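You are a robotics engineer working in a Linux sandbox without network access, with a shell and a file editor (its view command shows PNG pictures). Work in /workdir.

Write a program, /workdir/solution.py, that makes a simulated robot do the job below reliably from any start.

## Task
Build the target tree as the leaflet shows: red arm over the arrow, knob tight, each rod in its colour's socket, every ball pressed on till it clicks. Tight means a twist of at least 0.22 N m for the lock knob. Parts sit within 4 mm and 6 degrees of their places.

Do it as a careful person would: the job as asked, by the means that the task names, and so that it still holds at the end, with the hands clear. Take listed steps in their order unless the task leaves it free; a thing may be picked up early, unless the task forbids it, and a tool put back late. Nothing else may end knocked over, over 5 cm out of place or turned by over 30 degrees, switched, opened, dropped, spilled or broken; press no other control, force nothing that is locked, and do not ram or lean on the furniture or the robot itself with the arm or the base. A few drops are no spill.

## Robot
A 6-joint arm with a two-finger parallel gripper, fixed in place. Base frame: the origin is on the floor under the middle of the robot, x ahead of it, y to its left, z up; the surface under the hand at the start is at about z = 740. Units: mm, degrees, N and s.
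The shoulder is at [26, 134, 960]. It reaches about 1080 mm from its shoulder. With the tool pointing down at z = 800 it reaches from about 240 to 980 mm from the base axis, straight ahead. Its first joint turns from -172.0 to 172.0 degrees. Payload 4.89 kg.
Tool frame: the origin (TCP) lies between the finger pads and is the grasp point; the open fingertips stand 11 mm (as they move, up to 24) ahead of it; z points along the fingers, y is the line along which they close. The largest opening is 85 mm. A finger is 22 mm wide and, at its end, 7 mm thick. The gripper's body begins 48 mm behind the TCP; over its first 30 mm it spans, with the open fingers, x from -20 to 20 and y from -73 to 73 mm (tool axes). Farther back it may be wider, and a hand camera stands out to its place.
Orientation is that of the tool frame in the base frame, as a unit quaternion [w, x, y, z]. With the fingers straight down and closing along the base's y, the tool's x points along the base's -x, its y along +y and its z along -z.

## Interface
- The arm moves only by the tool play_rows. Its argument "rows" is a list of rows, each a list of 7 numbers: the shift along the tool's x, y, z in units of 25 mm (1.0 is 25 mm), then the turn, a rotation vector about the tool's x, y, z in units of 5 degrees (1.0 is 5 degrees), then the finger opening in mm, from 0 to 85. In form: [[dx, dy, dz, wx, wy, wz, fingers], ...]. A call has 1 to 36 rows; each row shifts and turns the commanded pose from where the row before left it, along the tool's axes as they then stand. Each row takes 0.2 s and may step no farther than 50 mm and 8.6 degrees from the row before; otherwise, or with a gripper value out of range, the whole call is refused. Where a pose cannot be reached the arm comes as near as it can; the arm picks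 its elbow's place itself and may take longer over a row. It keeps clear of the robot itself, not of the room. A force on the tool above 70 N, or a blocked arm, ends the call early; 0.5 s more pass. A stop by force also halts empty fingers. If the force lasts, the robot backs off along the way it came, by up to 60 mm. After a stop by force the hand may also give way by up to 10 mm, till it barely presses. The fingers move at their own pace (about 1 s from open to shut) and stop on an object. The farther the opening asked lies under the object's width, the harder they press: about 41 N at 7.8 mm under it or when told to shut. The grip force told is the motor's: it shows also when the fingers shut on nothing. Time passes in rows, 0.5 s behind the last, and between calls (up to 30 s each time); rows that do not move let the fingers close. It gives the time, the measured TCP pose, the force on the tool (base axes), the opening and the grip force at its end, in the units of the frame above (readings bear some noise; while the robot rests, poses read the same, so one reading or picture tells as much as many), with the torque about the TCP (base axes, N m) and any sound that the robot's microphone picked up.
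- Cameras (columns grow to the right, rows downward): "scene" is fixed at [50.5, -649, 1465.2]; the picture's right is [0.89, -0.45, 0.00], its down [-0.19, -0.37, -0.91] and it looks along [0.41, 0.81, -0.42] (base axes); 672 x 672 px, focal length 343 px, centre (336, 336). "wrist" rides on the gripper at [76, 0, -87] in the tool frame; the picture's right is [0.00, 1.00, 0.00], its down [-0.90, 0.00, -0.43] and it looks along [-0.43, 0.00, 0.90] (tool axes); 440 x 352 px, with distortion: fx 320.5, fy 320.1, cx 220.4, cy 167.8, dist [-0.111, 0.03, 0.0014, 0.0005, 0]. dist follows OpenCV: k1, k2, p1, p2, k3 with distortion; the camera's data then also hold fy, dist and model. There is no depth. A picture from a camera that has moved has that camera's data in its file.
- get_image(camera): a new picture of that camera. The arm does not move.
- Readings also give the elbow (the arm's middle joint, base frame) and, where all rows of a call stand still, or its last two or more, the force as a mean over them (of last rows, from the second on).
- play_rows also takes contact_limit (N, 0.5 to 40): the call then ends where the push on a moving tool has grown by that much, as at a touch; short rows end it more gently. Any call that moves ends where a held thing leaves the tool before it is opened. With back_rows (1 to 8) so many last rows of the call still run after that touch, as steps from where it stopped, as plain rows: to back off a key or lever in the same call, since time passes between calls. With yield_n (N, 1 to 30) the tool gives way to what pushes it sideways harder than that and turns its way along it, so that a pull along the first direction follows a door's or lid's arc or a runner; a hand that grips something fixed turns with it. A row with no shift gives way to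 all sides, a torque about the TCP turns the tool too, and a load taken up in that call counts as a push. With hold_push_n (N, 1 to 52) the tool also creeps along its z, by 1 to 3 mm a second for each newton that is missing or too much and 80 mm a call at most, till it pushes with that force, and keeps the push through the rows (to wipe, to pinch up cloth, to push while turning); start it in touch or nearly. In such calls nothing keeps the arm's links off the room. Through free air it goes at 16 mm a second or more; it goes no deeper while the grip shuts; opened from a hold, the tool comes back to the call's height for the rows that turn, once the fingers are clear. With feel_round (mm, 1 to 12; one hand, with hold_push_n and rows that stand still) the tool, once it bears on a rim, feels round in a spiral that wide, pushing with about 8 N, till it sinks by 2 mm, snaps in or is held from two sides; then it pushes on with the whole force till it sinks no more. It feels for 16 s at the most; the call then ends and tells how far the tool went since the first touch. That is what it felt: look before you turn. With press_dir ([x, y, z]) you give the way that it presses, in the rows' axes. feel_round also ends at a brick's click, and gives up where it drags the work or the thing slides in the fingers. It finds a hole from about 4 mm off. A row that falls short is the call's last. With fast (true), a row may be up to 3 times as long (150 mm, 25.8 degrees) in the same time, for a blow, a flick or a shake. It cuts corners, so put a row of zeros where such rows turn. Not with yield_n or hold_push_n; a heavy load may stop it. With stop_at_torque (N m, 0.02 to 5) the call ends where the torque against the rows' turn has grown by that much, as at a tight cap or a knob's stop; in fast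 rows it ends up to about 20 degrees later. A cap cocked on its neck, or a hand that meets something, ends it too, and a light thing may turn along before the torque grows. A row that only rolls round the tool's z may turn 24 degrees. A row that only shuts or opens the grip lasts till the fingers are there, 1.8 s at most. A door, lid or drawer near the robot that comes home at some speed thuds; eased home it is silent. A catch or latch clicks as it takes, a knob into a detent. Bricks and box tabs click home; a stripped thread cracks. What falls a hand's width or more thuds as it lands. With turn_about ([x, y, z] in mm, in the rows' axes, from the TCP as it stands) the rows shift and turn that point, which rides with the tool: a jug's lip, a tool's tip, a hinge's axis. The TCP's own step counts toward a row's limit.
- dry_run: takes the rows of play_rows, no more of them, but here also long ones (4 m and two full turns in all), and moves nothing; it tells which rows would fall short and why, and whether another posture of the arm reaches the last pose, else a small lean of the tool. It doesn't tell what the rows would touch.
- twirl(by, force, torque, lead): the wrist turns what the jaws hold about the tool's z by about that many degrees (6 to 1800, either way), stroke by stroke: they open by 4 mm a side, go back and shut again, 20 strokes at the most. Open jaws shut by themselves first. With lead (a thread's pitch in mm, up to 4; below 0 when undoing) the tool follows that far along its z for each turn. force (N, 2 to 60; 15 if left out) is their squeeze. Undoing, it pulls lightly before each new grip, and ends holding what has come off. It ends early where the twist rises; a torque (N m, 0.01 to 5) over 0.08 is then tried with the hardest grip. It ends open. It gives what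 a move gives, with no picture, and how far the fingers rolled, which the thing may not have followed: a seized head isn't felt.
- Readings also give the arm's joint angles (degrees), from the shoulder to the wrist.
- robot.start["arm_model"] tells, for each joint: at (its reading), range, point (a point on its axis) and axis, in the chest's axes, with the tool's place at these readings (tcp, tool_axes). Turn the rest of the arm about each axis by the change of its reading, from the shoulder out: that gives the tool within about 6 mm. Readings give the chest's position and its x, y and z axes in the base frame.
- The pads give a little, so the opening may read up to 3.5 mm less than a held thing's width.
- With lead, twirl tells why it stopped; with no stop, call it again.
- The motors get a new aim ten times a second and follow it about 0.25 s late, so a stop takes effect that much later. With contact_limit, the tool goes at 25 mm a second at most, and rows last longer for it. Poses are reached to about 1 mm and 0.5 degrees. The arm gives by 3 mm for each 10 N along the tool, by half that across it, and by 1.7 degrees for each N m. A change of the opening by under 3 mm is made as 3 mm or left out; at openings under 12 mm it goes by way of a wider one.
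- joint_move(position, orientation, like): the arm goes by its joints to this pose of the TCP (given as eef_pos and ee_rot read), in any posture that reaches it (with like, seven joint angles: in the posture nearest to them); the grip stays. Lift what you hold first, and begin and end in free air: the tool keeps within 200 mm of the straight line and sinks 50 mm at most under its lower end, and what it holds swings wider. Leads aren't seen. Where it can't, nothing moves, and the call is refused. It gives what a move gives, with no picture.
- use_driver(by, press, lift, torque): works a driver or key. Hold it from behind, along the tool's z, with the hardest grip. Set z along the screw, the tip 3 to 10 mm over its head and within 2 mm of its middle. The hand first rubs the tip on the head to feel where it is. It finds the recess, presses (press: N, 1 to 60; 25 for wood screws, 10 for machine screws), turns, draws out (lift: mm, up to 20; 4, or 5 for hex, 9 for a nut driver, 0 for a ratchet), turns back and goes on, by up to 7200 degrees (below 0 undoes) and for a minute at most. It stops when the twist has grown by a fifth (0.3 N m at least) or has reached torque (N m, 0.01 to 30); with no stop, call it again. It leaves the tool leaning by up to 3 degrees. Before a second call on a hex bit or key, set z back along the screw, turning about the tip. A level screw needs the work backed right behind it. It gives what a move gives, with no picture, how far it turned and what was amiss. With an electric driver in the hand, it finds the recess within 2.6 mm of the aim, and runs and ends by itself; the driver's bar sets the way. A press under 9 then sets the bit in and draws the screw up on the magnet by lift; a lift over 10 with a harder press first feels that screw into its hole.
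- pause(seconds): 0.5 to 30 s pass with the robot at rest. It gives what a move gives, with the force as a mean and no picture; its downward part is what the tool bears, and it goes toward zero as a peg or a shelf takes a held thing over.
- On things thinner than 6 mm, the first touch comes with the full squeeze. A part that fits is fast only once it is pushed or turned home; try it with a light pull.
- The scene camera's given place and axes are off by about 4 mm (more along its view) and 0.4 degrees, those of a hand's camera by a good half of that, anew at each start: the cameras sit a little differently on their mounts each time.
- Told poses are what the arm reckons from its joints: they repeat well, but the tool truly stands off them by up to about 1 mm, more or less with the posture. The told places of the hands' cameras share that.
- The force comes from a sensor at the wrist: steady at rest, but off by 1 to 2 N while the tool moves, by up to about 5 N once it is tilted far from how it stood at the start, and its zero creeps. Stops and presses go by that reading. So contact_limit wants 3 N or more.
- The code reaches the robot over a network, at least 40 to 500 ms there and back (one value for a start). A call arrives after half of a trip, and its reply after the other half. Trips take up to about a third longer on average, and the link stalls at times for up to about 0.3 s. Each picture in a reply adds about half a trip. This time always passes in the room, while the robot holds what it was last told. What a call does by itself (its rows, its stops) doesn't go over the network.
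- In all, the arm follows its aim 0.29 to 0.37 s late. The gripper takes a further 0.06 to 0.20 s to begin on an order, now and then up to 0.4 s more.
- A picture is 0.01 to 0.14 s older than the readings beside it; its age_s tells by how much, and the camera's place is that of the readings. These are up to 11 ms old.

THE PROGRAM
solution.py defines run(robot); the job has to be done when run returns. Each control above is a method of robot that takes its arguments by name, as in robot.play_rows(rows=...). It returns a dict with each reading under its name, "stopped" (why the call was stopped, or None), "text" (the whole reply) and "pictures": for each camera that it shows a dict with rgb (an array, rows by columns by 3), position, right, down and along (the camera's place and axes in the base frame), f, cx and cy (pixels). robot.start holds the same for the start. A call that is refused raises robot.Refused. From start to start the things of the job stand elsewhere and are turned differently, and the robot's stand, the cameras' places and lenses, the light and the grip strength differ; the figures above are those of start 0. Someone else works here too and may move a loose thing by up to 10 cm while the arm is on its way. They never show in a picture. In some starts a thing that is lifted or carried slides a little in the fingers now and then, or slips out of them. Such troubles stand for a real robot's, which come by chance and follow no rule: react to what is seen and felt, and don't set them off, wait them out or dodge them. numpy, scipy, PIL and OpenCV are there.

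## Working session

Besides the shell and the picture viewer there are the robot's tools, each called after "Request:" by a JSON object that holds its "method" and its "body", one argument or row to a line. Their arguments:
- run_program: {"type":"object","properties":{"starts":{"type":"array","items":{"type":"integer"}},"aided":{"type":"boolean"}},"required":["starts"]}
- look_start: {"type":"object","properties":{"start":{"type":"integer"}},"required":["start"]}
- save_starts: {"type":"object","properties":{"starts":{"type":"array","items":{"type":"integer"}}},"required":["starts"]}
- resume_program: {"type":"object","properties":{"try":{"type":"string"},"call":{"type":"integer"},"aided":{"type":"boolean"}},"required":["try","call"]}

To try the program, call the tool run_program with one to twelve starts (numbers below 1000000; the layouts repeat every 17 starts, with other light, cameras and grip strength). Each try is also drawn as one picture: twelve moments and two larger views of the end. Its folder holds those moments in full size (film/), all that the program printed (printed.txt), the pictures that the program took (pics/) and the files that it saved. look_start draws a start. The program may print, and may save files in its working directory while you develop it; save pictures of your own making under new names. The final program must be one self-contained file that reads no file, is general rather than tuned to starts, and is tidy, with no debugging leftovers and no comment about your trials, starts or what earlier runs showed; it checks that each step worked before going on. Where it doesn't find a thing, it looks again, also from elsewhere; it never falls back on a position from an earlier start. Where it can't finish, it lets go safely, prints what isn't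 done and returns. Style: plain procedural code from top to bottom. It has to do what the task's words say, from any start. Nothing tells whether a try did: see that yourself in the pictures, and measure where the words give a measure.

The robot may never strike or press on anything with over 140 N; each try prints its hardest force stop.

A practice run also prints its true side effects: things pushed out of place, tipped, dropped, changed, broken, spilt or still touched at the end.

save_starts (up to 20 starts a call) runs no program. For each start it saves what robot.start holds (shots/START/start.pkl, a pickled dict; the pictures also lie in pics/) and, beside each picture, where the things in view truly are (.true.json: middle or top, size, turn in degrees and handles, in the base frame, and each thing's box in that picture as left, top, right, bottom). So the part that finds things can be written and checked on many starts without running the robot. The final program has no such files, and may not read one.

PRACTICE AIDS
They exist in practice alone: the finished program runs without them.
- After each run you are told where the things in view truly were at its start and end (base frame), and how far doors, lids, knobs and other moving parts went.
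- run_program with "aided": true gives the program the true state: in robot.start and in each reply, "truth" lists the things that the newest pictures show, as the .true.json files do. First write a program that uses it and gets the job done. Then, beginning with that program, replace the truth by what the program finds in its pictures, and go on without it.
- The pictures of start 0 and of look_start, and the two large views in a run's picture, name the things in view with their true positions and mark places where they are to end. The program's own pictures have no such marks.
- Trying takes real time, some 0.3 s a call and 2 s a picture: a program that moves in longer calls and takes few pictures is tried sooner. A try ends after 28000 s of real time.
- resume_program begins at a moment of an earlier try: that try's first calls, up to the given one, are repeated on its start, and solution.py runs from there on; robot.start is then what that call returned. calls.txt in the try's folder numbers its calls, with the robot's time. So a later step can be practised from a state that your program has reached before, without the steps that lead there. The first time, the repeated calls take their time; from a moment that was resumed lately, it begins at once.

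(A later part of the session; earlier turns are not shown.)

```bash
cd /workdir && cat dev/p2_vision.py
```

```text
# ---------------------------------------------------------------- pictures

def label_pixels(rgb):
    hue, saturation, value = cv2.split(cv2.cvtColor(cv2.GaussianBlur(rgb, (0, 0), 0.7), cv2.COLOR_RGB2HSV))
    hue = (hue + 60) % 360 - 60
    chroma = saturation * value
    labels = np.where(value < 0.5, BLACK, GREY).astype(np.uint8)
    labels[(hue > 155) & (hue < 203) & (saturation > 0.22) & (chroma > 0.06)] = TABLE
    for colour, (low, high, least) in HUES.items():
        labels[(hue >= low) & (hue < high) & (saturation > least) & (chroma > 0.12)] = colour
    return labels


def table_colour(rgb):
    """The mean colour of the teal table in a picture, and the pixels that have it."""
    rgb = cv2.GaussianBlur(rgb, (0, 0), 1).astype(float) + 2
    red, blue = np.log(rgb[..., 0] / rgb[..., 1]), np.log(rgb[..., 2] / rgb[..., 1])
    teal = (red < -0.2) & (abs(blue) < 0.25) & (rgb[..., 1] > 30)
    if teal.sum() < 1000:
        raise Trouble("the table is not in view")
    teal = (red < np.median(red[teal]) + 0.25) & (abs(blue - np.median(blue[teal])) < 0.08) & (rgb[..., 1] > 30)
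    return np.median(rgb[teal], axis=0), teal


def make_view(picture, tool, opening):
    """A wrist picture with its colours evened out, its labels and its camera."""
    if S.gain is None:
        S.gain = (TABLE_RGB / table_colour(picture["rgb"])[0]).astype(np.float32)
    rgb = picture["rgb"].astype(np.float32) * S.gain
    told = np.eye(4)
    told[:3] = np.column_stack([picture[key] for key in ("right", "down", "along", "position")])
    matrix = np.array([[picture["f"], 0, picture["cx"]], [0, picture["fy"], picture["cy"]], [0, 0, 1]])
    return SimpleNamespace(rgb=rgb, labels=label_pixels(rgb), told=told, matrix=matrix,
                           dist=np.array(picture["dist"], float), tool=tool, fingers=finger_boxes(tool, opening))


def camera(view):
    return view.told @ S.hand_eye


def project(view, points):
    """Pixels of points; those far outside the field of view get -100."""
    pose = camera(view)
    local = (points - pose[:3, 3]) @ pose[:3, :3]
    depth = np.maximum(local[..., 2], 1e-3)
    x, y = np.clip(local[..., 0] / depth, -2, 2), np.clip(local[..., 1] / depth, -2, 2)
    k1, k2, p1, p2, k3 = view.dist
    r2 = x * x + y * y
    scale = 1 + r2 * (k1 + r2 * (k2 + r2 * k3))
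    bent = np.stack([x * scale + 2 * p1 * x * y + p2 * (r2 + 2 * x * x),
                     y * scale + 2 * p2 * x * y + p1 * (r2 + 2 * y * y)], -1)
    return np.where(r2[..., None] < 1.5, bent * np.diag(view.matrix)[:2] + view.matrix[:2, 2], -100.0)


def rays_through(view, pixels):
    flat = cv2.undistortPointsIter(np.reshape(pixels, (-1, 1, 2)).astype(float), view.matrix, view.dist,
                                   None, None, (cv2.TERM_CRITERIA_COUNT, 10, 0))[:, 0]
    return unit(np.column_stack([flat, np.ones(len(flat))]) @ camera(view)[:3, :3].T)


def at_height(view, pixels, height):
    eye, rays = camera(view)[:3, 3], rays_through(view, pixels)
    return eye + rays * (height - eye[2]) / np.minimum(rays[:, 2:], -1e-3)


def labels_at(view, pixels):
    """The labels at these pixels, -1 outside the picture."""
    u, v = np.rint(pixels[..., 0]).astype(int), np.rint(pixels[..., 1]).astype(int)
    rows, columns = view.labels.shape
    inside = (u >= 0) & (u < columns) & (v >= 0) & (v < rows)
    return np.where(inside, view.labels[v * inside, u * inside].astype(int), -1)


# ---------------------------------------------------------------- outlines

def solids_of(parts):
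    return np.vstack([np.zeros((0, 10))] + [placed(part.model, part.pose) for part in parts])


def solids_but(*parts):
    """The solids of all other parts whose place is known."""
    return solids_of([other for other in S.parts if other.pose is not None and all(other is not p for p in parts)])


def cast(solids, boxes, eye, rays):
    """For each ray, the index of the first solid or box that it meets (-1 for none) and how far off."""
    centre, axis, radius, half = solids[:, :3] - eye, solids[:, 3:6], solids[:, 6], solids[:, 7]
    along, offset = rays @ axis.T + 1e-9, (centre * axis).sum(1)
    a, b = 1 - along ** 2 + 1e-8, rays @ centre.T - along * offset
    square = b * b - a * ((centre ** 2).sum(1) - offset ** 2 - radius ** 2)
    root, half = np.sqrt(np.maximum(square, 0)), np.where(half > 0, half, 1.0) / abs(along)
    near = np.maximum((b - root) / a, offset / along - half)
    far = np.minimum((b + root) / a, offset / along + half)
    hits = [np.full((len(rays), 1), 1e6), np.where((square > 0) & (near < far) & (near > 0), near, np.inf)]
    for block in boxes:
        local = rays @ block.pose[:3, :3] + 1e-9
        middle = (block.pose[:3, 3] - eye) @ block.pose[:3, :3] / local
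        near, far = (middle - block.half / abs(local)).max(1), (middle + block.half / abs(local)).min(1)
        hits.append(np.where((near < far) & (near > 0), near, np.inf)[:, None])
    hits = np.hstack(hits)
    return hits.argmin(1) - 1, hits.min(1)


def outline(solids, eye):
    """Points on the solids' rims and silhouettes, the tangents there and whose they are."""
    points, tangents, owners = [], [], []
    for index in np.flatnonzero(solids[:, 9]):
        centre, axis, radius, half = solids[index, :3], solids[index, 3:6], *solids[index, 6:8]
        sight = centre - eye
        if half == 0:
            axis, share = unit(sight), radius / length(sight)
            centre, radius = centre - axis * radius * share, radius * np.sqrt(max(1 - share ** 2, 0))
        across = unit(np.cross(axis, sight + [0.01, 0.02, 0]))
        beyond = np.cross(across, axis)
        angles = np.linspace(0, 2 * np.pi, int(np.clip(4 * radius, 16, 64)), endpoint=False)[:, None]
        spokes = np.cos(angles) * across + np.sin(angles) * beyond
        for end in (-half, half) if half > 0.5 else (half,):
            points.append(centre + end * axis + radius * spokes)
            tangents.append(np.cross(axis, spokes))
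        lean = radius / (sight @ beyond + 1e-9)
        if half > 0.5 and abs(lean) < 1:
            steps = np.linspace(-half, half, int(min(half, 12)) + 3)[1:-1, None]
            for side in (-1, 1):
                points.append(centre + steps * axis + radius * (side * np.sqrt(1 - lean ** 2) * across - lean * beyond))
                tangents.append(np.tile(axis, (len(steps), 1)))
        owners += [index] * (sum(map(len, points)) - len(owners))
    return np.vstack(points), np.vstack(tangents), np.array(owners)


def match_edges(view, solids, others, reach):
    """The visible outline of the solids, and how many pixels outward of it the picture has an edge."""
    eye = camera(view)[:3, 3]
    points, tangents, owners = outline(solids, eye)
    depth = length(points - eye)
    normals, pixel = unit(np.cross(tangents, points - eye)), depth / view.matrix[0, 0]
    scene, boxes = np.vstack([solids, others]), S.boxes + view.fingers
    colours = np.r_[scene[:, 8], TABLE, np.full(len(boxes), -1)].astype(int)
    (one, one_depth), (two, two_depth) = (cast(scene, boxes, eye, unit(points + side * pixel[:, None] * normals - eye))
                                          for side in (-1.0, 1.0))
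    outer, outer_depth = np.where(one == owners, two, one), np.where(one == owners, two_depth, one_depth)
    normals[two == owners] *= -1
    keep = ((one == owners) != (two == owners)) & (outer_depth > depth - 3)
    keep &= (colours[outer] != colours[owners]) | (outer_depth > depth + 12)
    offsets = np.arange(-np.ceil(reach) - 1.5, np.ceil(reach) + 1.6, 0.5)
    pixels = project(view, points[:, None] + offsets[:, None] * (pixel[:, None] * normals)[:, None])
    keep &= (labels_at(view, pixels[:, [0, -1]]) >= 0).all(1)
    if not keep.any():
        return None
    pixels, colour, behind = pixels[keep].astype(np.float32), colours[owners[keep]], colours[outer[keep]]
    contrast = np.where(((colour == GREY) & (behind >= 0))[:, None], -LIKENESS[behind], LIKENESS[colour])
    profile = cv2.remap(view.rgb, pixels[..., 0], pixels[..., 1], cv2.INTER_CUBIC)
    slope = length(profile[:, 1:-3] + profile[:, :-4] - profile[:, 3:-1] - profile[:, 4:]) / 3
    step = ((profile[:, :-4] - profile[:, 4:]) * contrast[:, None]).sum(2)[:, 1:-1]
    step[~contrast.any(1)] = 0.04       # grey on grey may be lighter or darker
    before, middle, after, offsets = slope[:, :-2], slope[:, 1:-1], slope[:, 2:], offsets[3:-3]
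    merit = (middle >= before) & (middle > after) & (middle > 0.05)
    merit = merit * np.minimum(middle / 0.2, 1) * np.clip(0.3 + step / 0.1, 0.1, 1) * np.exp(-(offsets / reach) ** 2)
    best = np.arange(len(merit)), merit.argmax(1)
    found = offsets[best[1]] + 0.25 * (before - after)[best] / np.minimum((before - 2 * middle + after)[best], -1e-6)
    return SimpleNamespace(points=points[keep], normals=normals[keep], pixel=pixel[keep], colour=colour,
                           owner=owners[keep], offset=np.where(merit[best] > 0, found, 0), merit=merit[best])


def motion_rows(edges, frame):
    """How many pixels each edge point goes outward per mm and per degree that a frame moves."""
    normals, arms = edges.normals @ frame[:3, :3], (edges.points - frame[:3, 3]) @ frame[:3, :3]
    return np.hstack([normals, np.radians(np.cross(arms, normals))]) / edges.pixel[:, None]


def fit(parts, views, frame, spread, reaches=(4, 3, 2, 1.5), calibrate=False):
    """Moves the parts as one until their outlines lie on the pictures' edges.

    spread tells how far they may be off, in the axes of frame (3 shifts, 3 turns). With calibrate,
    the wrist camera's place on the hand is fitted too. Returns the share of the outline that
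    found an edge, and the number of outline points in view.
    """
    others = solids_but(*parts)
    starts, hand_eye = [part.pose for part in parts], S.hand_eye
    spreads = np.r_[spread, calibrate * np.array([3, 3, 3, 0.3, 0.3, 0.3]), np.full(8, 0.3)] + 1e-6
    total = np.zeros(len(spreads))      # the parts' motion, the camera's, and each colour's blur outward
    for reach in reaches:
        rows, offsets, merits = [], [], []
        for view in views:
            edges = match_edges(view, solids_of(parts), others, reach)
            if edges:
                rows.append(np.hstack([motion_rows(edges, frame @ twist(total)), -motion_rows(edges, camera(view)),
                                       np.eye(8)[edges.colour]]))
                offsets.append(edges.offset - total[12:][edges.colour])
                merits.append(edges.merit)
        if not rows:
            return 0.0, 0
        rows, offsets, merits = np.vstack(rows), np.concatenate(offsets), np.concatenate(merits)
        change = np.zeros(len(total))
        for scale in (reach, reach / 2, reach / 3, reach / 3):
            weights = np.sqrt(merits) / (1 + ((offsets - rows @ change) / scale) ** 2)
            change = np.linalg.solve(rows.T @ (rows * weights[:, None]) + np.diag(spreads ** -2),
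                                     rows.T @ (weights * offsets) - total / spreads ** 2)
        total += change
        S.hand_eye = hand_eye @ twist(total[6:12])
        for part, start in zip(parts, starts):
            part.pose = frame @ twist(total) @ inverse(frame) @ start
    return np.mean((merits > 0.1) & (abs(offsets - rows @ change) < 0.8)), len(offsets)


# ---------------------------------------------------------------- finding things

def roundness(view, radius):
    """For each pixel, how well the edges round it run in a ring about as large as a ball on the table."""
    slope = cv2.Sobel(view.rgb[..., 0], cv2.CV_32F, 1, 0) + 1j * cv2.Sobel(view.rgb[..., 0], cv2.CV_32F, 0, 1)
    ways = slope ** 2 / (abs(slope) ** 2 + 0.03)        # with doubled angles, so that lighter and darker count alike
    size = radius * view.matrix[0, 0] / (camera(view)[2, 3] - TABLE_HEIGHT - radius)
    steps = np.arange(-int(1.4 * size) - 3, int(1.4 * size) + 4)
    spokes, scores = steps + 1j * steps[:, None] + 1e-6, []
    for scale in np.geomspace(0.7, 1.3, 8):
        ring = np.exp(-(abs(spokes) - scale * size) ** 2)
        ring = ring / ring.sum() * (spokes / abs(spokes)) ** 2
        scores.append(cv2.filter2D(ways.real, -1, ring.real) + cv2.filter2D(ways.imag, -1, ring.imag))
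    return np.max(scores, 0)


def blobs(view, part, colour):
    """The middles of the patches of a colour, or of grey rings for a ball, and how much each of them counts."""
    if part.kind == "ball":
        score = roundness(view, part.model[0, 6]) * (view.labels == GREY)
        v, u = np.nonzero((score > 0.42) & (score >= cv2.dilate(score, np.ones((15, 15), np.uint8))))
        return np.column_stack([u, v]), 2 * score[v, u] - 0.7
    _, _, stats, middles = cv2.connectedComponentsWithStats((view.labels == colour).astype(np.uint8))
    middles = middles[1:][stats[1:, cv2.CC_STAT_AREA] >= 6]
    return middles, np.ones(len(middles))


def colour_match(view, solids, others):
    """The share of the solids' visible surface that shows its colour, for the worst of the colours."""
    eye = camera(view)[:3, 3]
    pixels = project(view, outline(solids, eye)[0])
    low, high = np.maximum(pixels.min(0), 0), np.minimum(pixels.max(0), view.labels.shape[::-1])
    pixels = np.stack(np.meshgrid(*np.linspace(low, high, 50).T), -1).reshape(-1, 2)
    hit = cast(np.vstack([solids, others]), S.boxes + view.fingers, eye, rays_through(view, pixels))[0]
    seen = labels_at(view, pixels)
    own = (hit >= 0) & (hit < len(solids)) & (seen >= 0)
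    wanted, seen = np.minimum(solids[hit[own], 8], GREY), np.minimum(seen[own], GREY)
    shares = [np.mean(seen[wanted == colour] == colour) for colour in range(GREY + 1) if (wanted == colour).sum() > 8]
    return min(shares, default=0.0)


def colour_scores(part, views, poses):
    """For each pose, how well points all over the part fall on their colours."""
    ring = np.array([[np.cos(a), np.sin(a), 0] for a in np.arange(8) * np.pi / 4])
    solids = np.vstack([part.model + np.pad(end * part.model[:, 3:6] * part.model[:, 7:8], ((0, 0), (0, 7)))
                        for end in (-0.6, 0.6)])
    points = apply(poses, (solids[:, None, :3] + 0.8 * solids[:, None, 6:7] * ring).reshape(-1, 3))
    wanted, weights = np.repeat(solids[:, 8], len(ring)), np.repeat(np.maximum(solids[:, 6] / 8, 1), len(ring))
    scores = 0
    for view in views:
        seen = labels_at(view, project(view, points))
        scores += ((seen == wanted) * np.where(wanted == GREY, 1, 2) + ((seen >= GREY) & (wanted >= GREY))) @ weights
    return scores


def candidates(part, view):
    """Where a picture may show the part standing: (how well it fits, pose) pairs, the best first."""
    found, eye, others = [], camera(view)[:3, 3], solids_but(part)
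    boxes = S.boxes + view.fingers
    colours = np.r_[others[:, 8], np.full(len(boxes) + 1, -1)]
    for colour, mark in part.marks:
        middles = blobs(view, part, colour)[0]
        if not len(middles):
            continue
        spots = at_height(view, middles, TABLE_HEIGHT + part.stands_at + mark[2])
        hit, depth = cast(others, boxes, eye, unit(spots - eye))
        free = (depth > length(spots - eye) - 3) & (colours[hit] != colour)
        for spot in spots[free & (distances(spots, others, S.boxes) > 3) & (from_edge(spots) > 5)]:
            poses = shift(*spot) @ np.array([turn(0, 0, yaw) for yaw in range(0, 360, 6)]) @ inverse(shift(*mark))
            scores = np.tile(colour_scores(part, [view], poses), 3)
            part.pose = poses[cv2.GaussianBlur(scores[None], (0, 0), 1.5)[0, len(poses):-len(poses)].argmax()]
            if colour_match(view, solids_of([part]), others) < 0.1:
                continue
            share, count = fit([part], [view], shift(*spot), (6, 6, 0, 0, 0, 8), (7, 5, 3, 1.5))
            if count >= 25:
                found.append((share * min(colour_match(view, solids_of([part]), others) / 0.6, 1), part.pose))
        if any(score > 0.75 for score, _ in found):
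            break
    return sorted(found, key=lambda pair: -pair[0])


def sightings(part, views):
    """Where patches of the part's colour lie that no known part accounts for; those that most views agree on first."""
    colour, others = part.marks[0][0], solids_but(part)
    alike, lines = others[(others[:, 8] == colour) & (others[:, 6] < 20)], []
    for view in views:
        eye, (middles, weights) = camera(view)[:3, 3], blobs(view, part, colour)
        if len(middles):
            rays = rays_through(view, middles)
            known = (length(np.cross(rays[:, None], alike[:, :3] - eye)) < alike[:, 6] + 3).any(1)
            ends = eye + rays * cast(others[:0], S.boxes + view.fingers, eye, rays)[1][:, None]
            new = ~known & (from_edge(ends) > -25) & (ends[:, 2] < TABLE_HEIGHT + 26)
            lines += [(eye, ray, weight) for ray, weight in zip(rays[new], weights[new])]
    found, heights = [], np.arange(4, 220, 2.0)
    for eye, ray, _ in lines:
        points = eye + np.outer((TABLE_HEIGHT + heights - eye[2]) / ray[2], ray)
        support = sum(weight * np.exp(-(length(np.cross(points - start, way)) / 4) ** 2) for start, way, weight in lines
                      if start is not eye or way is ray) - abs(heights - 12) / 300
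        found.append((support.max(), points[support.argmax()]))
    spots = []
    for _, spot in sorted(found, key=lambda pair: -pair[0]):
        if all(length(spot - other) > 25 for other in spots):
            spots.append(spot)
    return spots


def find_fallen(part, views, spot):
    """Fits a part that may stand or lie in any way, with its first mark near a spot; tells how well it fits."""
    turns = np.array([turn(0, 0, way) @ turn(0, tilt, 0) for tilt in range(0, 50 if part is S.hub else 181, 8)
                      for way in np.linspace(0, 360, int(45 * np.sin(np.radians(tilt))) + 1, endpoint=False)])
    if part is S.hub:
        turns = (turns[:, None] @ SPINS).reshape(-1, 4, 4)
    mark, spheres, others = part.marks[0][1], filling(part.model), solids_but(part)
    poses = shift(*spot) @ turns @ inverse(shift(*mark))
    least = spheres[:, 3] / 2 - 2 - length(spheres[:, :3] - mark) / 12
    scores = colour_scores(part, views, poses)
    scores *= [(distances(apply(pose, spheres[:, :3]), others, S.boxes) > least).all() for pose in poses]
    starts = [] if part is S.hub else [shift(*spot[:2], TABLE_HEIGHT + part.stands_at)]
    axes = poses[:, :3, 0 if part is S.hub else 2]
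    while len(starts) < 20 and scores.max() > 0:
        starts.append(poses[scores.argmax()])
        scores[length(axes - axes[scores.argmax()]) < 0.35] = 0
    best, merit, place = 0.0, 0.0, None
    for part.pose in starts:
        share, count = fit([part], views, shift(*spot), (4, 4, 4, 6, 6, 6), (8, 6, 4, 3, 2, 1.5))
        share *= min(np.median([colour_match(view, solids_of([part]), others) for view in views]) / 0.5, 1)
        over_table = apply(part.pose, spheres[:, :3])[:, 2] - TABLE_HEIGHT
        if (share - 0.4) * count > best and (over_table > spheres[:, 3] / 2 - 1.5).all():
            best, merit, place = (share - 0.4) * count, share, part.pose
    part.pose = place
    return merit


def from_edge(points):
    """How far inside the table's edge each point is."""
    return (S.table_size / 2 - abs(apply(inverse(S.table), points)[:, :2])).min(1)


def find_table(picture):
    """The table top in the scene picture: x to the right as seen from the robot, y away from it."""
    mask = cv2.morphologyEx(table_colour(picture["rgb"])[1].astype(np.uint8), cv2.MORPH_OPEN, np.ones((3, 3)))
    _, patches, stats, _ = cv2.connectedComponentsWithStats(mask)
    v, u = np.nonzero(patches == 1 + stats[1:, cv2.CC_STAT_AREA].argmax())
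    rays = (picture["along"] + np.outer((u - picture["cx"]) / picture["f"], picture["right"])
            + np.outer((v - picture["cy"]) / picture["f"], picture["down"]))
    points = picture["position"] + rays * (TABLE_HEIGHT - picture["position"][2]) / rays[:, 2:]
    middle, size, yaw = cv2.minAreaRect(points[:, :2].astype(np.float32))
    if size[0] < size[1]:
        size, yaw = size[::-1], yaw + 90
    S.table, S.table_size = shift(*middle, TABLE_HEIGHT) @ turn(0, 0, yaw), np.array(size)
    if S.table[:2, 1] @ middle < 0:
        S.table = S.table @ turn(0, 0, 180)


def room_boxes():
    """The table, and walls at its ends and behind it."""
    width, depth = S.table_size
    return [box(S.table @ shift(0, 0, -20), (width + 400, depth + 60, 40)),
            box(S.table @ shift(0, depth / 2 + 50, 0), (3000, 100, 2000)),
            box(S.table @ shift(-width / 2 - 50, 0, 0), (100, 3000, 2000)),
            box(S.table @ shift(width / 2 + 50, 0, 0), (100, 3000, 2000))]


def find_boxes(views):
    """Finds the leaflet and the two holders in a plan of the table, drawn from the views."""
    cell = 3.0
    x, y = np.meshgrid(*(np.arange(-half, half, cell) for half in S.table_size / 2 - 10))
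    points = apply(S.table, np.column_stack([x.ravel(), y.ravel(), np.full(x.size, 10)]))
    plan, bare = np.zeros(x.size, np.float32), np.zeros(x.size, bool)
    for view in views:
        pixels, eye = project(view, points), camera(view)[:3, 3]
        labels = labels_at(view, pixels)
        index = np.flatnonzero(labels >= 0)
        index = index[cast(np.zeros((0, 10)), view.fingers, eye, unit(points[index] - eye))[0] < 0]
        u, v = np.rint(pixels[index]).astype(int).T
        plan[index[view.rgb[v, u, 0] > 0.9]] = 1
        bare[index[labels[index] == TABLE]] = True
    plan[bare] = -1
    plan = plan.reshape(x.shape)

    def rectangle(width, depth, yaws, open_behind=False):
        reach = np.arange(-(width // 6) - 16, width // 6 + 17) * cell
        best, pose = 0.5 * width * depth / cell ** 2, None
        for yaw in yaws:
            local = np.stack(np.meshgrid(reach, reach), -1) @ turn(0, 0, yaw)[:2, :2]
            beyond = (abs(local) - (width / 2, depth / 2)).max(-1)
            kernel = np.clip(-0.5 - beyond / cell, -1, 1) * (beyond < 12) * ~(open_behind & (local[..., 1] > depth / 2))
            score = cv2.filter2D(plan, -1, kernel.astype(np.float32), borderType=cv2.BORDER_CONSTANT)
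            if score.max() > best:
                best, pose = score.max(), shift(x.flat[score.argmax()], y.flat[score.argmax()], 0) @ turn(0, 0, yaw)
        if pose is None:
            return None
        local = apply(inverse(S.table @ pose), points)[:, :2].reshape(*x.shape, 2)
        plan[(abs(local[..., 0]) < width / 2 + 60 * open_behind) & (local[..., 1] > -depth / 2)
             & (open_behind | (local[..., 1] < depth / 2))] = 0
        return S.table @ pose

    S.boxes = room_boxes()
    leaflet = rectangle(420, 60, np.arange(-45, 45, 1.5), open_behind=True)
    if leaflet is not None:
        edge = leaflet @ shift(0, -28, 0)
        S.boxes += [box(edge @ turn(-27, 0, 0) @ shift(0, 25, 150), (426, 50, 300)),
                    box(edge @ shift(0, 165, 130), (426, 66, 270))]
    for size in ((160, 110, 10), (230, 60, 24)):
        holder = rectangle(*size[:2], np.arange(-90, 90, 1.5))
        if holder is not None:
            S.boxes.append(box(holder @ shift(0, 0, size[2] / 2), size))
    S.holder.pose = holder


def find_part(part, views):
    """Places a standing part where the views show it best, or nowhere; tells if it was found."""
    best, place = 0.63 if S.calibrated else 0.55, None
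    for view in views:
        for score, pose in candidates(part, view)[:3]:
            part.pose = pose
            score = (score + fit([part], views, shift(*pose[:3, 3]), (4, 4, 0, 0, 0, 3), (3, 1.5))[0]) / 2
            if score > best:
                best, place = score, part.pose
        if best > 0.85:
            break
    part.pose = place
    return place is not None


def read_arrow(views):
    """Turns the foot's model so that its arrow lies on the red patch; tells if the whole arrow was seen."""
    x, y = np.meshgrid(np.arange(-42, 42, 0.5), np.arange(-42, 42, 0.5))
    local = np.column_stack([x.ravel(), y.ravel(), np.full(x.size, FOOT_TOP + 0.3)])
    known, angles = S.foot.pose, []
    for view in views:
        fit([S.foot], [view], known, (2, 2, 0, 0, 0, 0), (3, 2, 1.5))
        points, S.foot.pose = apply(S.foot.pose, local), known
        eye, seen = camera(view)[:3, 3], labels_at(view, project(view, points))
        clear = cast(solids_but(), S.boxes + view.fingers, eye, unit(points - eye))[1] > length(points - eye) - 0.2
        red = (seen == RED) & (length(local[:, :2]) > 15)
        rim = cv2.dilate(red.reshape(x.shape).astype(np.uint8), np.ones((5, 5), np.uint8)) > 0
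        if red.sum() > 300 and (clear & (seen >= 0))[rim.ravel()].all():
            angles.append(heading(local[red].mean(0)))
    if angles:
        S.foot.pose = known @ turn(0, 0, np.median(angles))
    return bool(angles)
```

```bash
cd /workdir && cat dev/p3_motion.py
```

```text
# ---------------------------------------------------------------- the arm and its clearance

def posture(tools):
    """The arm for a stack of tool poses: joint places, stretch, gap to the mast, the last joint's angle and zero."""
    z = tools[:, :3, 2]
    wrist = tools[:, :3, 3] - 242 * z - S.shoulder
    swing = np.radians(heading(wrist)) - np.arcsin(134 / np.maximum(length(wrist[:, :2]), 135))
    out = np.column_stack([np.cos(swing), np.sin(swing), 0 * swing])
    side = np.cross(UP, out)
    link = unit(np.cross(z, side))
    forearm = wrist - 100 * link - 134 * side
    stretch = length(forearm)
    rise = (np.arctan2(forearm[:, 2], (forearm * out).sum(1))
            + np.arccos(np.clip((425 ** 2 + stretch ** 2 - 392 ** 2) / (850 * stretch), -1, 1)))
    elbow = 425 * (np.cos(rise)[:, None] * out + np.sin(rise)[:, None] * UP)
    roll = np.degrees(np.arctan2((tools[:, :3, 1] * link).sum(1), -(tools[:, :3, 0] * link).sum(1)))
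    joints = [wrist, wrist - 100 * link, forearm + 7 * side, elbow + 7 * side, elbow + 138 * side, 138 * side]
    reachable = (stretch > 200) & (stretch < 811) & (abs(roll) < 170) & (abs((z * side).sum(1)) < 0.9)
    to_mast = 425 * (np.radians(np.interp(np.degrees(swing), *STEEPEST)) - rise)
    return SimpleNamespace(joints=np.stack(joints, 1) + S.shoulder, stretch=stretch, to_mast=to_mast, roll=roll,
                           zero=-link, reachable=reachable)


def hand_spheres(opening):
    """Spheres (x, y, z, radius) that cover the hand; the bulky ones include some margin."""
    gap, tip = opening / 2, fingertip(opening)
    finger = [(x, gap + 3.5, tip - z, 3.5) for x in (-7.5, 0, 7.5) for z in (3.5, 10.5, 17.5)]
    finger += [(x, gap + 7.5, tip - z, 7.5) for x in (-4.5, 4.5) for z in (25, 34)]
    finger += [(x, gap + 12, tip - 50, 12) for x in (-9, 9)]
    finger += [(0, gap + 22, tip - 44, 16), (0, gap / 2 + 40, tip - 66, 19), (0, 52, -78, 24)]
    finger += [(x, gap / 2 + 16, -52, 13) for x in (-9, 9)] + [(0, 24, -80, 28)]
    body = [(0, 0, -70, 22), (0, 0, -105, 44), (0, 0, -145, 46), (0, 0, -190, 48),
            (80, 0, -103, 35), (50, 0, -130, 35), (-55, 0, -135, 35)]
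    return np.array([(x, side * y, z, radius) for x, y, z, radius in finger for side in (-1, 1)] + body)


def clearance(tools, spheres, solids):
    """For each tool pose, the gap between these spheres or the arm and all things; -100 out of reach."""
    arm = posture(tools)
    links = [arm.joints[:, a] + share * (arm.joints[:, b] - arm.joints[:, a])
             for a, b, count in ((0, 1, 2), (1, 2, 2), (2, 3, 7), (4, 5, 6)) for share in np.arange(count) / count]
    points = np.concatenate([apply(tools, spheres[:, :3]), np.stack(links, 1)], 1)
    radii = np.r_[spheres[:, 3], np.full(len(links), 68)]
    over_table = (points[..., 2] - radii).min(1) - TABLE_HEIGHT
    gaps = np.where(arm.reachable, np.minimum(2 * over_table - 1, arm.to_mast), -100)       # the table is known best
    for index in np.flatnonzero(gaps > 0):
        gaps[index] = min(gaps[index], (distances(points[index], solids, S.boxes[1:]) - radii).min())
    return gaps


def pose_at(position, direction, roll):
    """Tool poses from stacks of positions, directions of the fingers and angles of the last joint."""
    tools = np.tile(np.eye(4), (len(position), 1, 1))
    tools[:, :3, 2], tools[:, :3, 3] = unit(direction), position
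    tools[:, :3, 0] = posture(tools).zero
    tools[:, :3, 1] = np.cross(tools[:, :3, 2], tools[:, :3, 0])
    return tools @ np.array([turn(0, 0, angle) for angle in roll])


def outward(points):
    return unit((points - S.shoulder) * (1, 1, 0))


def reach_of(points):
    return length((points - S.shoulder)[..., :2])


def glide(start, end):
    """Poses a row apart from start to end, bending round the robot, with the last joint inside its range."""
    ends = np.array([start, end])
    roll, least = posture(ends).roll, np.minimum(reach_of(ends[:, :3, 3]), 520)
    angle = max(abs(roll[1] - roll[0]), length(step_between(start, end)[3:]))
    count = int(max(length(end[:3, 3] - start[:3, 3]) / 40, angle / 7.5)) + 1
    while True:
        shares = np.linspace(0, 1, count + 1)
        blend = np.column_stack([1 - shares, shares])
        places = blend @ ends[:, :3, 3]
        places += np.maximum(blend @ least - reach_of(places), 0)[:, None] * outward(places)
        poses = pose_at(places, blend @ ends[:, :3, 2], blend @ roll)
        steps = np.array([step_between(a, b) for a, b in zip(poses, poses[1:])])
        if count > 90 or (length(steps[:, :3]).max() < 45 and length(steps[:, 3:]).max() < 8.4):
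            return poses
        count += 1 + count // 5


def climbs(tool, height):
    """Ways from a pose up to a height: straight, slanting toward the robot, or off to a side first."""
    up, out = UP * max(height - tool[2, 3], 0), outward(tool[:3, 3])
    ways = [[up - inward * out] for inward in (0, 80, 200)] + [[side, side + up] for side in 90 * SPINS[::6, :3, :3] @ out]
    roll = posture(tool[None]).roll
    return [[tool] + [pose_at(tool[None, :3, 3] + offset, tool[None, :3, 2], roll)[0] for offset in way] for way in ways]


def room_along(poses, ends, end_gaps, spheres, solids):
    """The least gap along a leg. Near the ends of the whole way, gaps as small as theirs do not count."""
    tried = np.concatenate([poses[1:], (poses[:-1] + 2 * poses[1:]) / 3, (2 * poses[:-1] + poses[1:]) / 3])
    off = length(tried[:, None, :3, 3] - ends[:, :3, 3]) + 100 * length(tried[:, None, :3, 0] - ends[:, :3, 0])
    gaps = clearance(tried, spheres, solids)
    return gaps[gaps < (end_gaps - 1 + off / 8).min(1)].min(initial=np.inf)


def effort(corners):
    """A way is best short, low and straight, and with a part in the hand also far from the table's edge."""
    risk = 4 * max(200 - from_edge(corners).min(), 0) if S.held else 0
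    return length(np.diff(corners, axis=0)).sum() + corners[:, 2].max() + 50 * len(corners) + risk


def find_way(goal):
    """The best of some ways over the things on the table that keeps clear of them, as a list of legs."""
    spheres, solids = hand_spheres(S.reading["opening"] if S.held else S.opening), solids_but(S.held)
    if S.held:
        spheres = np.vstack([spheres, filling(placed(S.held.model, S.held.in_hand))])
    ends = np.array([S.tool, goal])
    end_gaps = clearance(ends, spheres, solids)
    if end_gaps[1] < 0:
        raise Trouble("there is no room for the hand where it should go")
    ways = [ends] + [np.array(first + last[::-1]) for height in ends[:, 2, 3].min() + np.r_[20:200:30, 220:420:60]
                     for first, last in product(climbs(S.tool, height), climbs(goal, height))]
    ways.sort(key=lambda way: effort(way[:, :3, 3]))
    tried = {}
    for margin, way in product((22, 10, 3, 0), ways):
        legs = []
        for start, end in zip(way, way[1:]):
            key = start.tobytes() + end.tobytes()
            if key not in tried:
                poses = glide(start, end)
                tried[key] = poses, room_along(poses, ends, end_gaps, spheres, solids)
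            poses, room = tried[key]
            if room < margin:
                break
            if length(step_between(start, end)) > 0.01:
                legs.append(poses[1:])
        else:
            return legs
    raise Trouble("no clear way was found for the hand")


# ---------------------------------------------------------------- moving

def note(reply):
    """Takes over the readings of a reply, and notices a click or the loss of the held part."""
    S.reading, S.tool = reply, shift(*reply["eef_pos"])
    S.tool[:3, :3] = Rotation.from_quat(np.roll(reply["ee_rot"], -1)).as_matrix()
    part = S.held
    if part:
        part.pose = S.tool @ part.in_hand
        part.clicked |= "snap" in reply["text"]
        if reply["opening"] < part.widths[0] - 5 or "left the tool" in (reply["stopped"] or ""):
            S.held, part.pose, S.spilt = None, None, True
            raise Trouble(f"the {part.name} slipped out of the fingers")
    return reply


def play(steps, **options):
    """Plays steps (mm and degrees in the tool's axes); gives the last reply, whether stopped or not."""
    rows = [[*map(float, np.asarray(step) / (25, 25, 25, 5, 5, 5)), S.opening] for step in steps]
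    for first in range(0, len(rows), 36):
        if note(S.robot.play_rows(rows=rows[first:first + 36], **options))["stopped"]:
            break
    return S.reading


def strides(start, end, stride, angle):
    """Equal steps from one pose to another, none longer than a stride or turning farther than an angle."""
    step = step_between(start, end)
    count = int(max(length(step[:3]) / stride, length(step[3:]) / angle)) + 1
    poses = [start @ twist(step * k / count) for k in range(count + 1)]
    return [step_between(a, b) for a, b in zip(poses, poses[1:])]


def straight(goal, stride=20, **options):
    """Moves the tool in a straight line; tells if it got there without a stop."""
    return not play(strides(S.tool, goal, stride, 6), **options)["stopped"]


def travel(goal):
    """Takes the hand to a pose through free air; slowly with a part, which would roll far if it fell at speed."""
    steps, last = [], S.tool
    for leg in find_way(goal):
        for pose in leg:
            steps += strides(last, pose, 14 if S.held else 48, 8.5)
            last = pose
        steps.append(STILL)
    if play(steps)["stopped"]:
        raise Trouble("the arm was stopped on its way: " + S.reading["stopped"])
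    if length(step_between(S.tool, goal)) > 15:
        raise Trouble("the arm did not get where it should")


def set_fingers(opening):
    S.opening = float(opening)
    return play([STILL])["opening"]


def press(direction, force, rows, **options):
    """Pushes along a direction of the room with a force, standing still otherwise."""
    return play([STILL] * rows, hold_push_n=force, press_dir=list(map(float, direction @ S.tool[:3, :3])), **options)


def look():
    return make_view(S.robot.get_image(camera="wrist")["pictures"]["wrist"], S.tool, S.reading["opening"])
```

```bash
cd /workdir && sed -n 1,330p dev/p4_job.py
```

```text
# ---------------------------------------------------------------- looking

def tree():
    return [part for part in S.parts if part.built]


def shows(part, view, share):
    """Whether a fit with this share of its outline on edges, and the colours, bear the part out."""
    return share * min(colour_match(view, solids_of([part]), solids_but(part)) / 0.5, 1) > 0.4


def survey(again):
    """Pictures of the whole table from high above; with again, from other places than before."""
    S.opening = S.opening if S.held else 85.0
    width, depth = S.table_size
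    columns = np.linspace(-1, 1, 4 + again % 2) * (width / 2 - 200)
    views = []
    for y, xs in ((60 + 40 * (again % 3), columns), (290 - 30 * (again % 3), columns[::-1])):
        for x in xs:
            tool = S.table @ shift(x, y - depth / 2, SURVEY_HEIGHT) @ turn(0, 0, (-90, -60, -120)[again % 3]) @ turn(180, 0, 0)
            tools = np.array([shift(*out * outward(tool[:3, 3])) @ tool for out in sorted(range(-400, 200, 10), key=abs)])
            arm = posture(tools)
            travel(tools[((arm.stretch < 790) & (arm.to_mast > 30)).argmax()])
            views.append(look())
    return views


def look_round(spot, height):
    """Close pictures of a spot from three sides, each from as nearly straight above as there is room for."""
    views = []
    for roll in (-75, 0, 75):
        places = np.array([spot + (height + 20 * (roll != 0) + up) * UP - back * outward(spot)
                           for up, back in product(range(0, 200, 25), range(0, 200, 15))])
        places = places[np.argsort(length(places - spot - height * UP))]
        tools = pose_at(places, spot - places, np.full(len(places), roll))
        roomy = clearance(tools, hand_spheres(S.opening), solids_but(S.held)) > 8
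        travel(tools[(roomy & (posture(tools).stretch < 795)).argmax()])
        views.append(look())
    return views


def find_all(views):
    """Places the boxes, the tree and the standing parts by the views."""
    find_boxes(views)
    loose = [part for part in S.parts if not part.built]
    for part in loose:
        part.pose = None
    find_tree(views)
    for part in sorted(loose, key=lambda part: part.kind == "ball"):
        find_part(part, views)


def find_tree(views):
    """Finds the foot with all that is built on it. If the views do not show it, it keeps its place."""
    parts = tree()
    if len(parts) == 1:
        known = S.foot.pose
        if not find_part(S.foot, views):
            S.foot.pose = known
        return
    base = S.hub.pose @ shift(0, 0, -HUB_SEAT)
    relative = [inverse(base) @ part.pose for part in parts]
    whole = new_part("tree", "tree", placed(solids_of(parts), inverse(base)),
                     [(colour, point + HUB_SEAT * UP) for colour, point in S.hub.marks])
    for part in parts:
        part.pose = None
    base = whole.pose if find_part(whole, views) else base
    for part, pose in zip(parts, relative):
        part.pose = base @ pose


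def calibrate():
    """Measures where the wrist camera truly sits on the hand, by the hub as seen from three sides."""
    views = look_round(S.hub.pose[:3, 3], 100)
    if fit([S.hub], views, S.hub.pose, (5, 5, 0, 0, 0, 5), (12, 8, 6, 4, 3, 2, 1.5, 1.5), calibrate=True)[0] < 0.7:
        S.hand_eye = np.eye(4)
        raise Trouble("the hub is not where it was seen")
    S.calibrated = True


def measure_foot(again):
    views = look_round(S.foot.pose[:3, 3], 150 + 25 * (again % 3))
    if fit([S.foot], views, S.foot.pose, (4, 4, 0, 0, 0, 0), (8, 5, 3, 2, 1.5))[0] < 0.5 or not read_arrow(views):
        raise Trouble("the foot is not where it was seen")


def examine(part, spot):
    """Looks closely at a spot for a part that may lie in any way; tells if it is there."""
    views, least = look_round(spot, 80), 0.65 if part.kind == "ball" else 0.5
    near = [other for other in sightings(part, views) if length(other - spot) < 60]
    if find_fallen(part, views, min(near, key=lambda other: length(other - spot), default=spot)) < least:
        part.pose = None
        return False
    if part.kind == "ball":     # a standing ball hides its collar, but there is a gap under it
        middle = apply(part.pose, part.model[:1, :3])
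        if distances(middle - (part.model[0, 6] + 3.5) * UP, solids_but(part), S.boxes)[0] > 0:
            part.pose = shift(*middle[0] - part.model[0, :3])
    return True


def locate(part, again):
    """Looks the table over, and measures what is needed before the part can be taken."""
    views = survey(again)
    find_all(views)
    if not S.calibrated and S.hub.pose is not None:
        calibrate()
        find_all(views)
    if S.foot.pose is None:
        raise Trouble("the foot is not to be seen")
    if not S.hub.built:
        measure_foot(again)
    if again % 3 == 2:      # what was taken for the part may be something else
        part.pose = None
    for other in S.parts:
        if other.pose is None and (S.spilt or other is part):
            any(examine(other, spot) for spot in sightings(other, views)[:4])
    if part.pose is None:
        raise Trouble(f"the {part.name} is not to be seen")


def follow_carrier(seat, view):
    """Measures the tree or the holder that bears a seat, as far as a close picture shows it."""
    if seat.carrier is S.holder:
        fit([S.holder], [view], place_of(seat), (1.5, 1.5, 0, 0, 0, 1), (5, 3, 2, 1.5))
        return
    parts, level = tree(), shift(0, 0, TABLE_HEIGHT - S.foot.pose[2, 3])
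    for part in parts:
        part.pose = level @ part.pose
    spread, reaches = ((2, 2, 0.3, 0, 0, 1.5), (7, 5, 3, 2, 1.5)) if S.hub.built else ((1, 1, 0.3, 0, 0, 0), (3, 2, 1.5))
    share, count = fit(parts, [view], S.foot.pose, spread, reaches)
    if share < 0.4 and count > 30:
        raise Trouble("the tree is not where it was")
    if seat.carrier.kind == "rod":      # it has some play in its socket
        fit([seat.carrier], [view], seat.carrier.pose @ shift(0, 0, 10), (0, 0, 0, 0.5, 0.5, 0))


def follow_held(view):
    """Measures how the held part sits in the fingers. The farther it would have slid, the better that has to fit."""
    part, pads = S.held, S.tool @ shift(*S.pinch)
    part.pose = gripped = S.tool @ part.as_gripped
    best, place = fit([part], [view], pads, (0.3, 0.5, 1, 0.3, 1, 1))[0], part.pose
    for x, z, pivot in product((-5, 0, 5), (-3, 1, 5, 9, 13), (-8, 0, 8)) if best < 0.75 else ():
        part.pose = pads @ twist((x, 0, z, 0, pivot, 0)) @ inverse(pads) @ gripped
        share = fit([part], [view], pads, (2, 0.5, 3, 0.3, 3, 2), (6, 4, 3, 2, 1.5))[0]
        share -= 0.1 + length(step_between(pads, part.pose @ inverse(gripped) @ pads) * (2, 0, 1.5, 0, 1.5, 0)) / 100
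        if share > best:
            best, place, part.as_gripped = share, part.pose, inverse(S.tool) @ part.pose
    part.pose, part.in_hand = place, inverse(S.tool) @ place


# ---------------------------------------------------------------- picking up

def backed_off(tools, pose, distance):
    """Tool poses drawn back from a part with this pose: along its axis if it is about upright, else along the fingers."""
    if pose is not None and pose[2, 2] > 0.8:
        return shift(*distance * pose[:3, 2]) @ tools
    return tools @ shift(0, 0, -distance)


def hold_costs(tools, pose, opening, solids):
    """How awkward it is to go in and out of each of these tool poses, at a part with this pose."""
    gaps = np.where(tools[:, 2, 2] < 0.05, 100.0, 0.0)
    for back in (0, 15, 35, 60, HOVER):
        left = gaps > 2
        there = clearance(backed_off(tools[left], pose, back), hand_spheres(opening), solids)
        gaps[left] = np.minimum(gaps[left], there * (1 + back / 100))
    arm, raised = posture(tools), posture(backed_off(tools, pose, HOVER))
    strain = np.maximum(abs(arm.stretch - 550), abs(raised.stretch - 550))      # near its full stretch, or folded up
    costs = np.maximum(10 - gaps, 0) ** 2 / 8 + (arm.roll / 100) ** 2 + np.clip(strain - 230, 0, 40) ** 2 / 150
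    return np.where(gaps > 2, costs, np.inf)


def seat_costs(part, seat, hold):
    """How awkward it is to set a part that is held so on a seat, for each spin about the seat's axis."""
    tools = place_of(seat) @ SPINS @ hold
    costs = hold_costs(tools, place_of(seat), part.widths[-1] + 10, solids_but(part))
    if seat is S.knob.seat:     # it is turned about the tool's axis, for which the last joint needs room
        costs += np.maximum(posture(tools).roll + 110, 0) / 10 if hold[2, 2] < -0.98 else np.inf
    return costs


def grasp_options(part, seat):
    """Cost, height on the part, lean from its axis, pinch point and opening of the grasps for a seat, the best first."""
    rod, firm = part.kind == "rod", seat is part.seat and part.kind != "rod"
    heights, usual, most = part.grips, part.widths[-1] + 16, 40 if firm else 90
    openings = {usual, part.widths[-1] + 8, part.widths[0] + 8}
    if seat is None and rod:        # just to move it, a rod may be taken by its pin, and other parts by their ends
        heights, most = heights + (12, 4), 130
    elif seat is None:
        openings.add(usual + 14)
    options = []
    for (rank, height), lean, bite, aside in product(enumerate(heights), range(-most, most + 1, 10),
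                                                     np.arange(part.bite, -4, -1.5), (0, -4, 4) if part.kind == "ball" else (0,)):
        sine, cosine = abs(np.sin(np.radians(lean))), abs(np.cos(np.radians(lean)))
        overlap = bite * sine + 11 * cosine if rod and sine > 0.7 else bite
        if overlap > (7.9 if firm else 3.9):
            cost = abs(lean) / 4 + max(lean, 0) / 8 + 2 * min(rank, 2) + part.bite - bite + 2 * abs(aside)
            pinch = aside, 0, fingertip(part.widths[-1]) - bite
            options += [(cost + abs(opening - usual), height, lean, pinch, opening) for opening in openings]
    return sorted(options)


def plan_grasp(part, seat):
    """The grasp, if there is any, that best suits both picking the part up and setting it on a seat (or on none)."""
    best, grasp, frame, axis = np.inf, None, part.pose, part.pose[:3, 2]
    any_side = seat is None and part.kind in ("ball", "knob")
    if any_side:
        frame = shift(*(frame @ (0, 0, part.grips[0], 1))[:3] - part.grips[0] * UP)
    elif part is not S.hub:
        frame = frame @ turn(0, 0, heading(frame[2, :2]))       # with its y level
    for cost, height, lean, pinch, opening in grasp_options(part, seat):
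        if cost >= best:
            break
        hold = shift(0, 0, height) @ turn(180, 0, 0) @ turn(0, lean, 0) @ inverse(shift(*pinch))
        tools = frame @ SPINS @ hold
        closing = shift(0, 0, max(fingertip(part.widths[-1]) - fingertip(opening) - 1, 0))      # the tips come forward
        costs = cost + hold_costs(tools @ closing, part.pose, opening, solids_but())
        if part.leeway:
            costs += hold_costs(tools @ closing, part.pose, opening + 2 * part.leeway, solids_but())
        if any_side:        # best across its axis and from its top, so that it can be stood up
            costs += 100 * abs(tools[:, :3, 1] @ axis) + angle_between(tools[:, :3, 2], -axis) + 20 * (abs(lean) > 50)
        if seat and costs.min() < best:
            costs += seat_costs(part, seat, hold) if seat is S.hub.seat else seat_costs(part, seat, hold).min()
        if costs.min() < best:
            best, hold = costs.min(), inverse(part.pose) @ tools[costs.argmin()]
            grasp = SimpleNamespace(hold=hold, height=height, pinch=pinch, opening=opening,
                                    widest=opening - 3 if any_side else part.widths[-1] + 1.5)
    return grasp


def grip(part, grasp):
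    """Closes the fingers on a part, making sure from above and from close by that it is there."""
    def tool(back):
        return backed_off(part.pose @ grasp.hold, part.pose, back)

    S.opening = float(grasp.opening)
    travel(tool(HOVER))
    views = []
    for reaches in ((8, 5, 3, 2, 1.5), (5, 3, 2, 1.5)):
        views.append(look())
        share = fit([part], views, shift(*(part.pose @ (0, 0, grasp.height, 1))[:3]), (3, 3, 0, 0, 0, 3), reaches)[0]
        if not shows(part, views[-1], share):
            raise Trouble(f"the {part.name} is not where it was seen")
        if len(views) == 1:
            straight(tool(HOVER - 8))
        if not straight(tool(0), contact_limit=8) and length(step_between(S.tool, tool(0))[:3]) > 2.5:
            part.leeway += 4
            raise Trouble(f"the hand touched something on its way to the {part.name}")
    if not part.widths[0] - 3.5 < set_fingers(0) < grasp.widest:
        set_fingers(grasp.opening)
        S.spilt = True
        raise Trouble(f"the fingers did not get the {part.name} properly")
    S.held, S.pinch, part.in_hand = part, grasp.pinch, inverse(S.tool) @ part.pose
    part.clicked, part.leeway = False, 0
    part.as_gripped = shift(0, -(part.in_hand @ (0, 0, grasp.height, 1))[1], 0) @ part.in_hand
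    follow_held(look())


def pick(part, grasp):
    grip(part, grasp)
    if engaged(part, part.seat):
        return
    if not straight(backed_off(S.tool, part.pose, 40), stride=10, contact_limit=12):
        release(part, UP)
        raise Trouble(f"the {part.name} does not come free")


def pushes(part):
    """Level shifts that take a part past nothing to where there is more room, the best first."""
    spheres, others = filling(solids_of([part])), solids_but(part)
    steps, found = np.arange(0, 151, 15.0), []
    for angle in heading(part.pose[:3, 2]) + np.arange(0, 360, 90 if part.kind == "rod" else 20):
        shifts = np.outer(steps, turn(0, 0, angle)[:3, 0])
        gaps = np.array([(distances(spheres[:, :3] + offset, others, S.boxes[1:]) - spheres[:, 3]).min() for offset in shifts])
        middles = spheres[:, :3].mean(0) + shifts
        free = np.logical_and.accumulate(gaps > min(gaps[0], 0) - 2.5) & (from_edge(middles) > 60)
        room = np.minimum(gaps, 25) + np.minimum(distances(middles + 110 * UP, others, S.boxes[1:]), 110) / 2 - steps / 20
        found += [(gain, offset) for gain, offset in zip((room - room[0])[free][2:], shifts[free][2:]) if gain > 3]
    return [offset for _, offset in sorted(found, key=lambda pair: -pair[0])]


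def plan_nudge(part):
    """The tool's pose behind the part, and the shift, for a push with the shut fingers that there is room for."""
    own, hand = solids_of([part]), hand_spheres(0)
    spheres = filling(own)
    holds = np.array([turn(0, 0, way) @ turn(0, tilt, 0) @ turn(180, 0, 0) @ spin @ shift(0, 0, -fingertip(0))
                      for tilt in (0, 10, 20, 32, 45) for way in range(0, 360, 30 if tilt else 360) for spin in SPINS[::3]])
    holds[:, 2, 3] -= (apply(holds, hand[:, :3])[..., 2] - hand[:, 3]).min(1)
    height = max((spheres[:, 2] - spheres[:, 3]).min(), TABLE_HEIGHT) + 2
    for aside, offset in product((0, 4, -4, 7, -7), pushes(part)):
        way = unit(offset)
        line = spheres[:, :3].mean(0) + aside * np.cross(UP, way) - np.outer(np.arange(100), way)
        tools, offset = shift(*line[(distances(line, own, []) > 16).argmax(), :2], height) @ holds, offset + 8 * way
        costs = 10 * (tools[:, 2, 2] - abs(tools[:, :3, 1] @ way))      # best upright, with a finger's flat back ahead
        for share in (0, 1, 0.5, 0.25, 0.75):
            left, solids = costs < np.inf, solids_but(part) if share else solids_but()
            costs[left] += hold_costs(shift(*share * offset) @ tools[left], None, 0, solids) / 4
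        if costs.min() < np.inf:
            return tools[costs.argmin()], offset
    raise Trouble(f"the {part.name} cannot be gripped or pushed where it is")


def nudge(part):
    """Pushes a part that is hemmed in slowly out into the open."""
    tool, offset = plan_nudge(part)
    S.opening, S.spilt = 0.0, True
    travel(tool @ shift(0, 0, -HOVER))
    if straight(tool, contact_limit=6) or length(step_between(S.tool, tool)[:3]) < 2.5:
        straight(shift(*offset) @ tool, stride=5, contact_limit=6)
        part.pose, part.leeway = shift(*S.tool[:3, 3] - tool[:3, 3]) @ part.pose, 0
    straight(S.tool @ shift(0, 0, -HOVER), stride=10)


def take(part):
    """Gets the part into the hand, fit for mounting. One that lies badly for that is first stood up, or moved."""
    for _ in range(5):
        if S.spilt and not examine(part, (part.pose @ (*part.marks[0][1], 1))[:3]):
            raise Trouble(f"the {part.name} is not where it was seen")
        if grasp := plan_grasp(part, part.seat):
            pick(part, grasp)
            return
        hole = free_hole(part)
        if grasp := hole and plan_grasp(part, hole) or plan_grasp(part, None):
            pick(part, grasp)
            put_down(part)
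        else:
            nudge(part)
    raise Trouble(f"the {part.name} cannot be gripped where it is")
```

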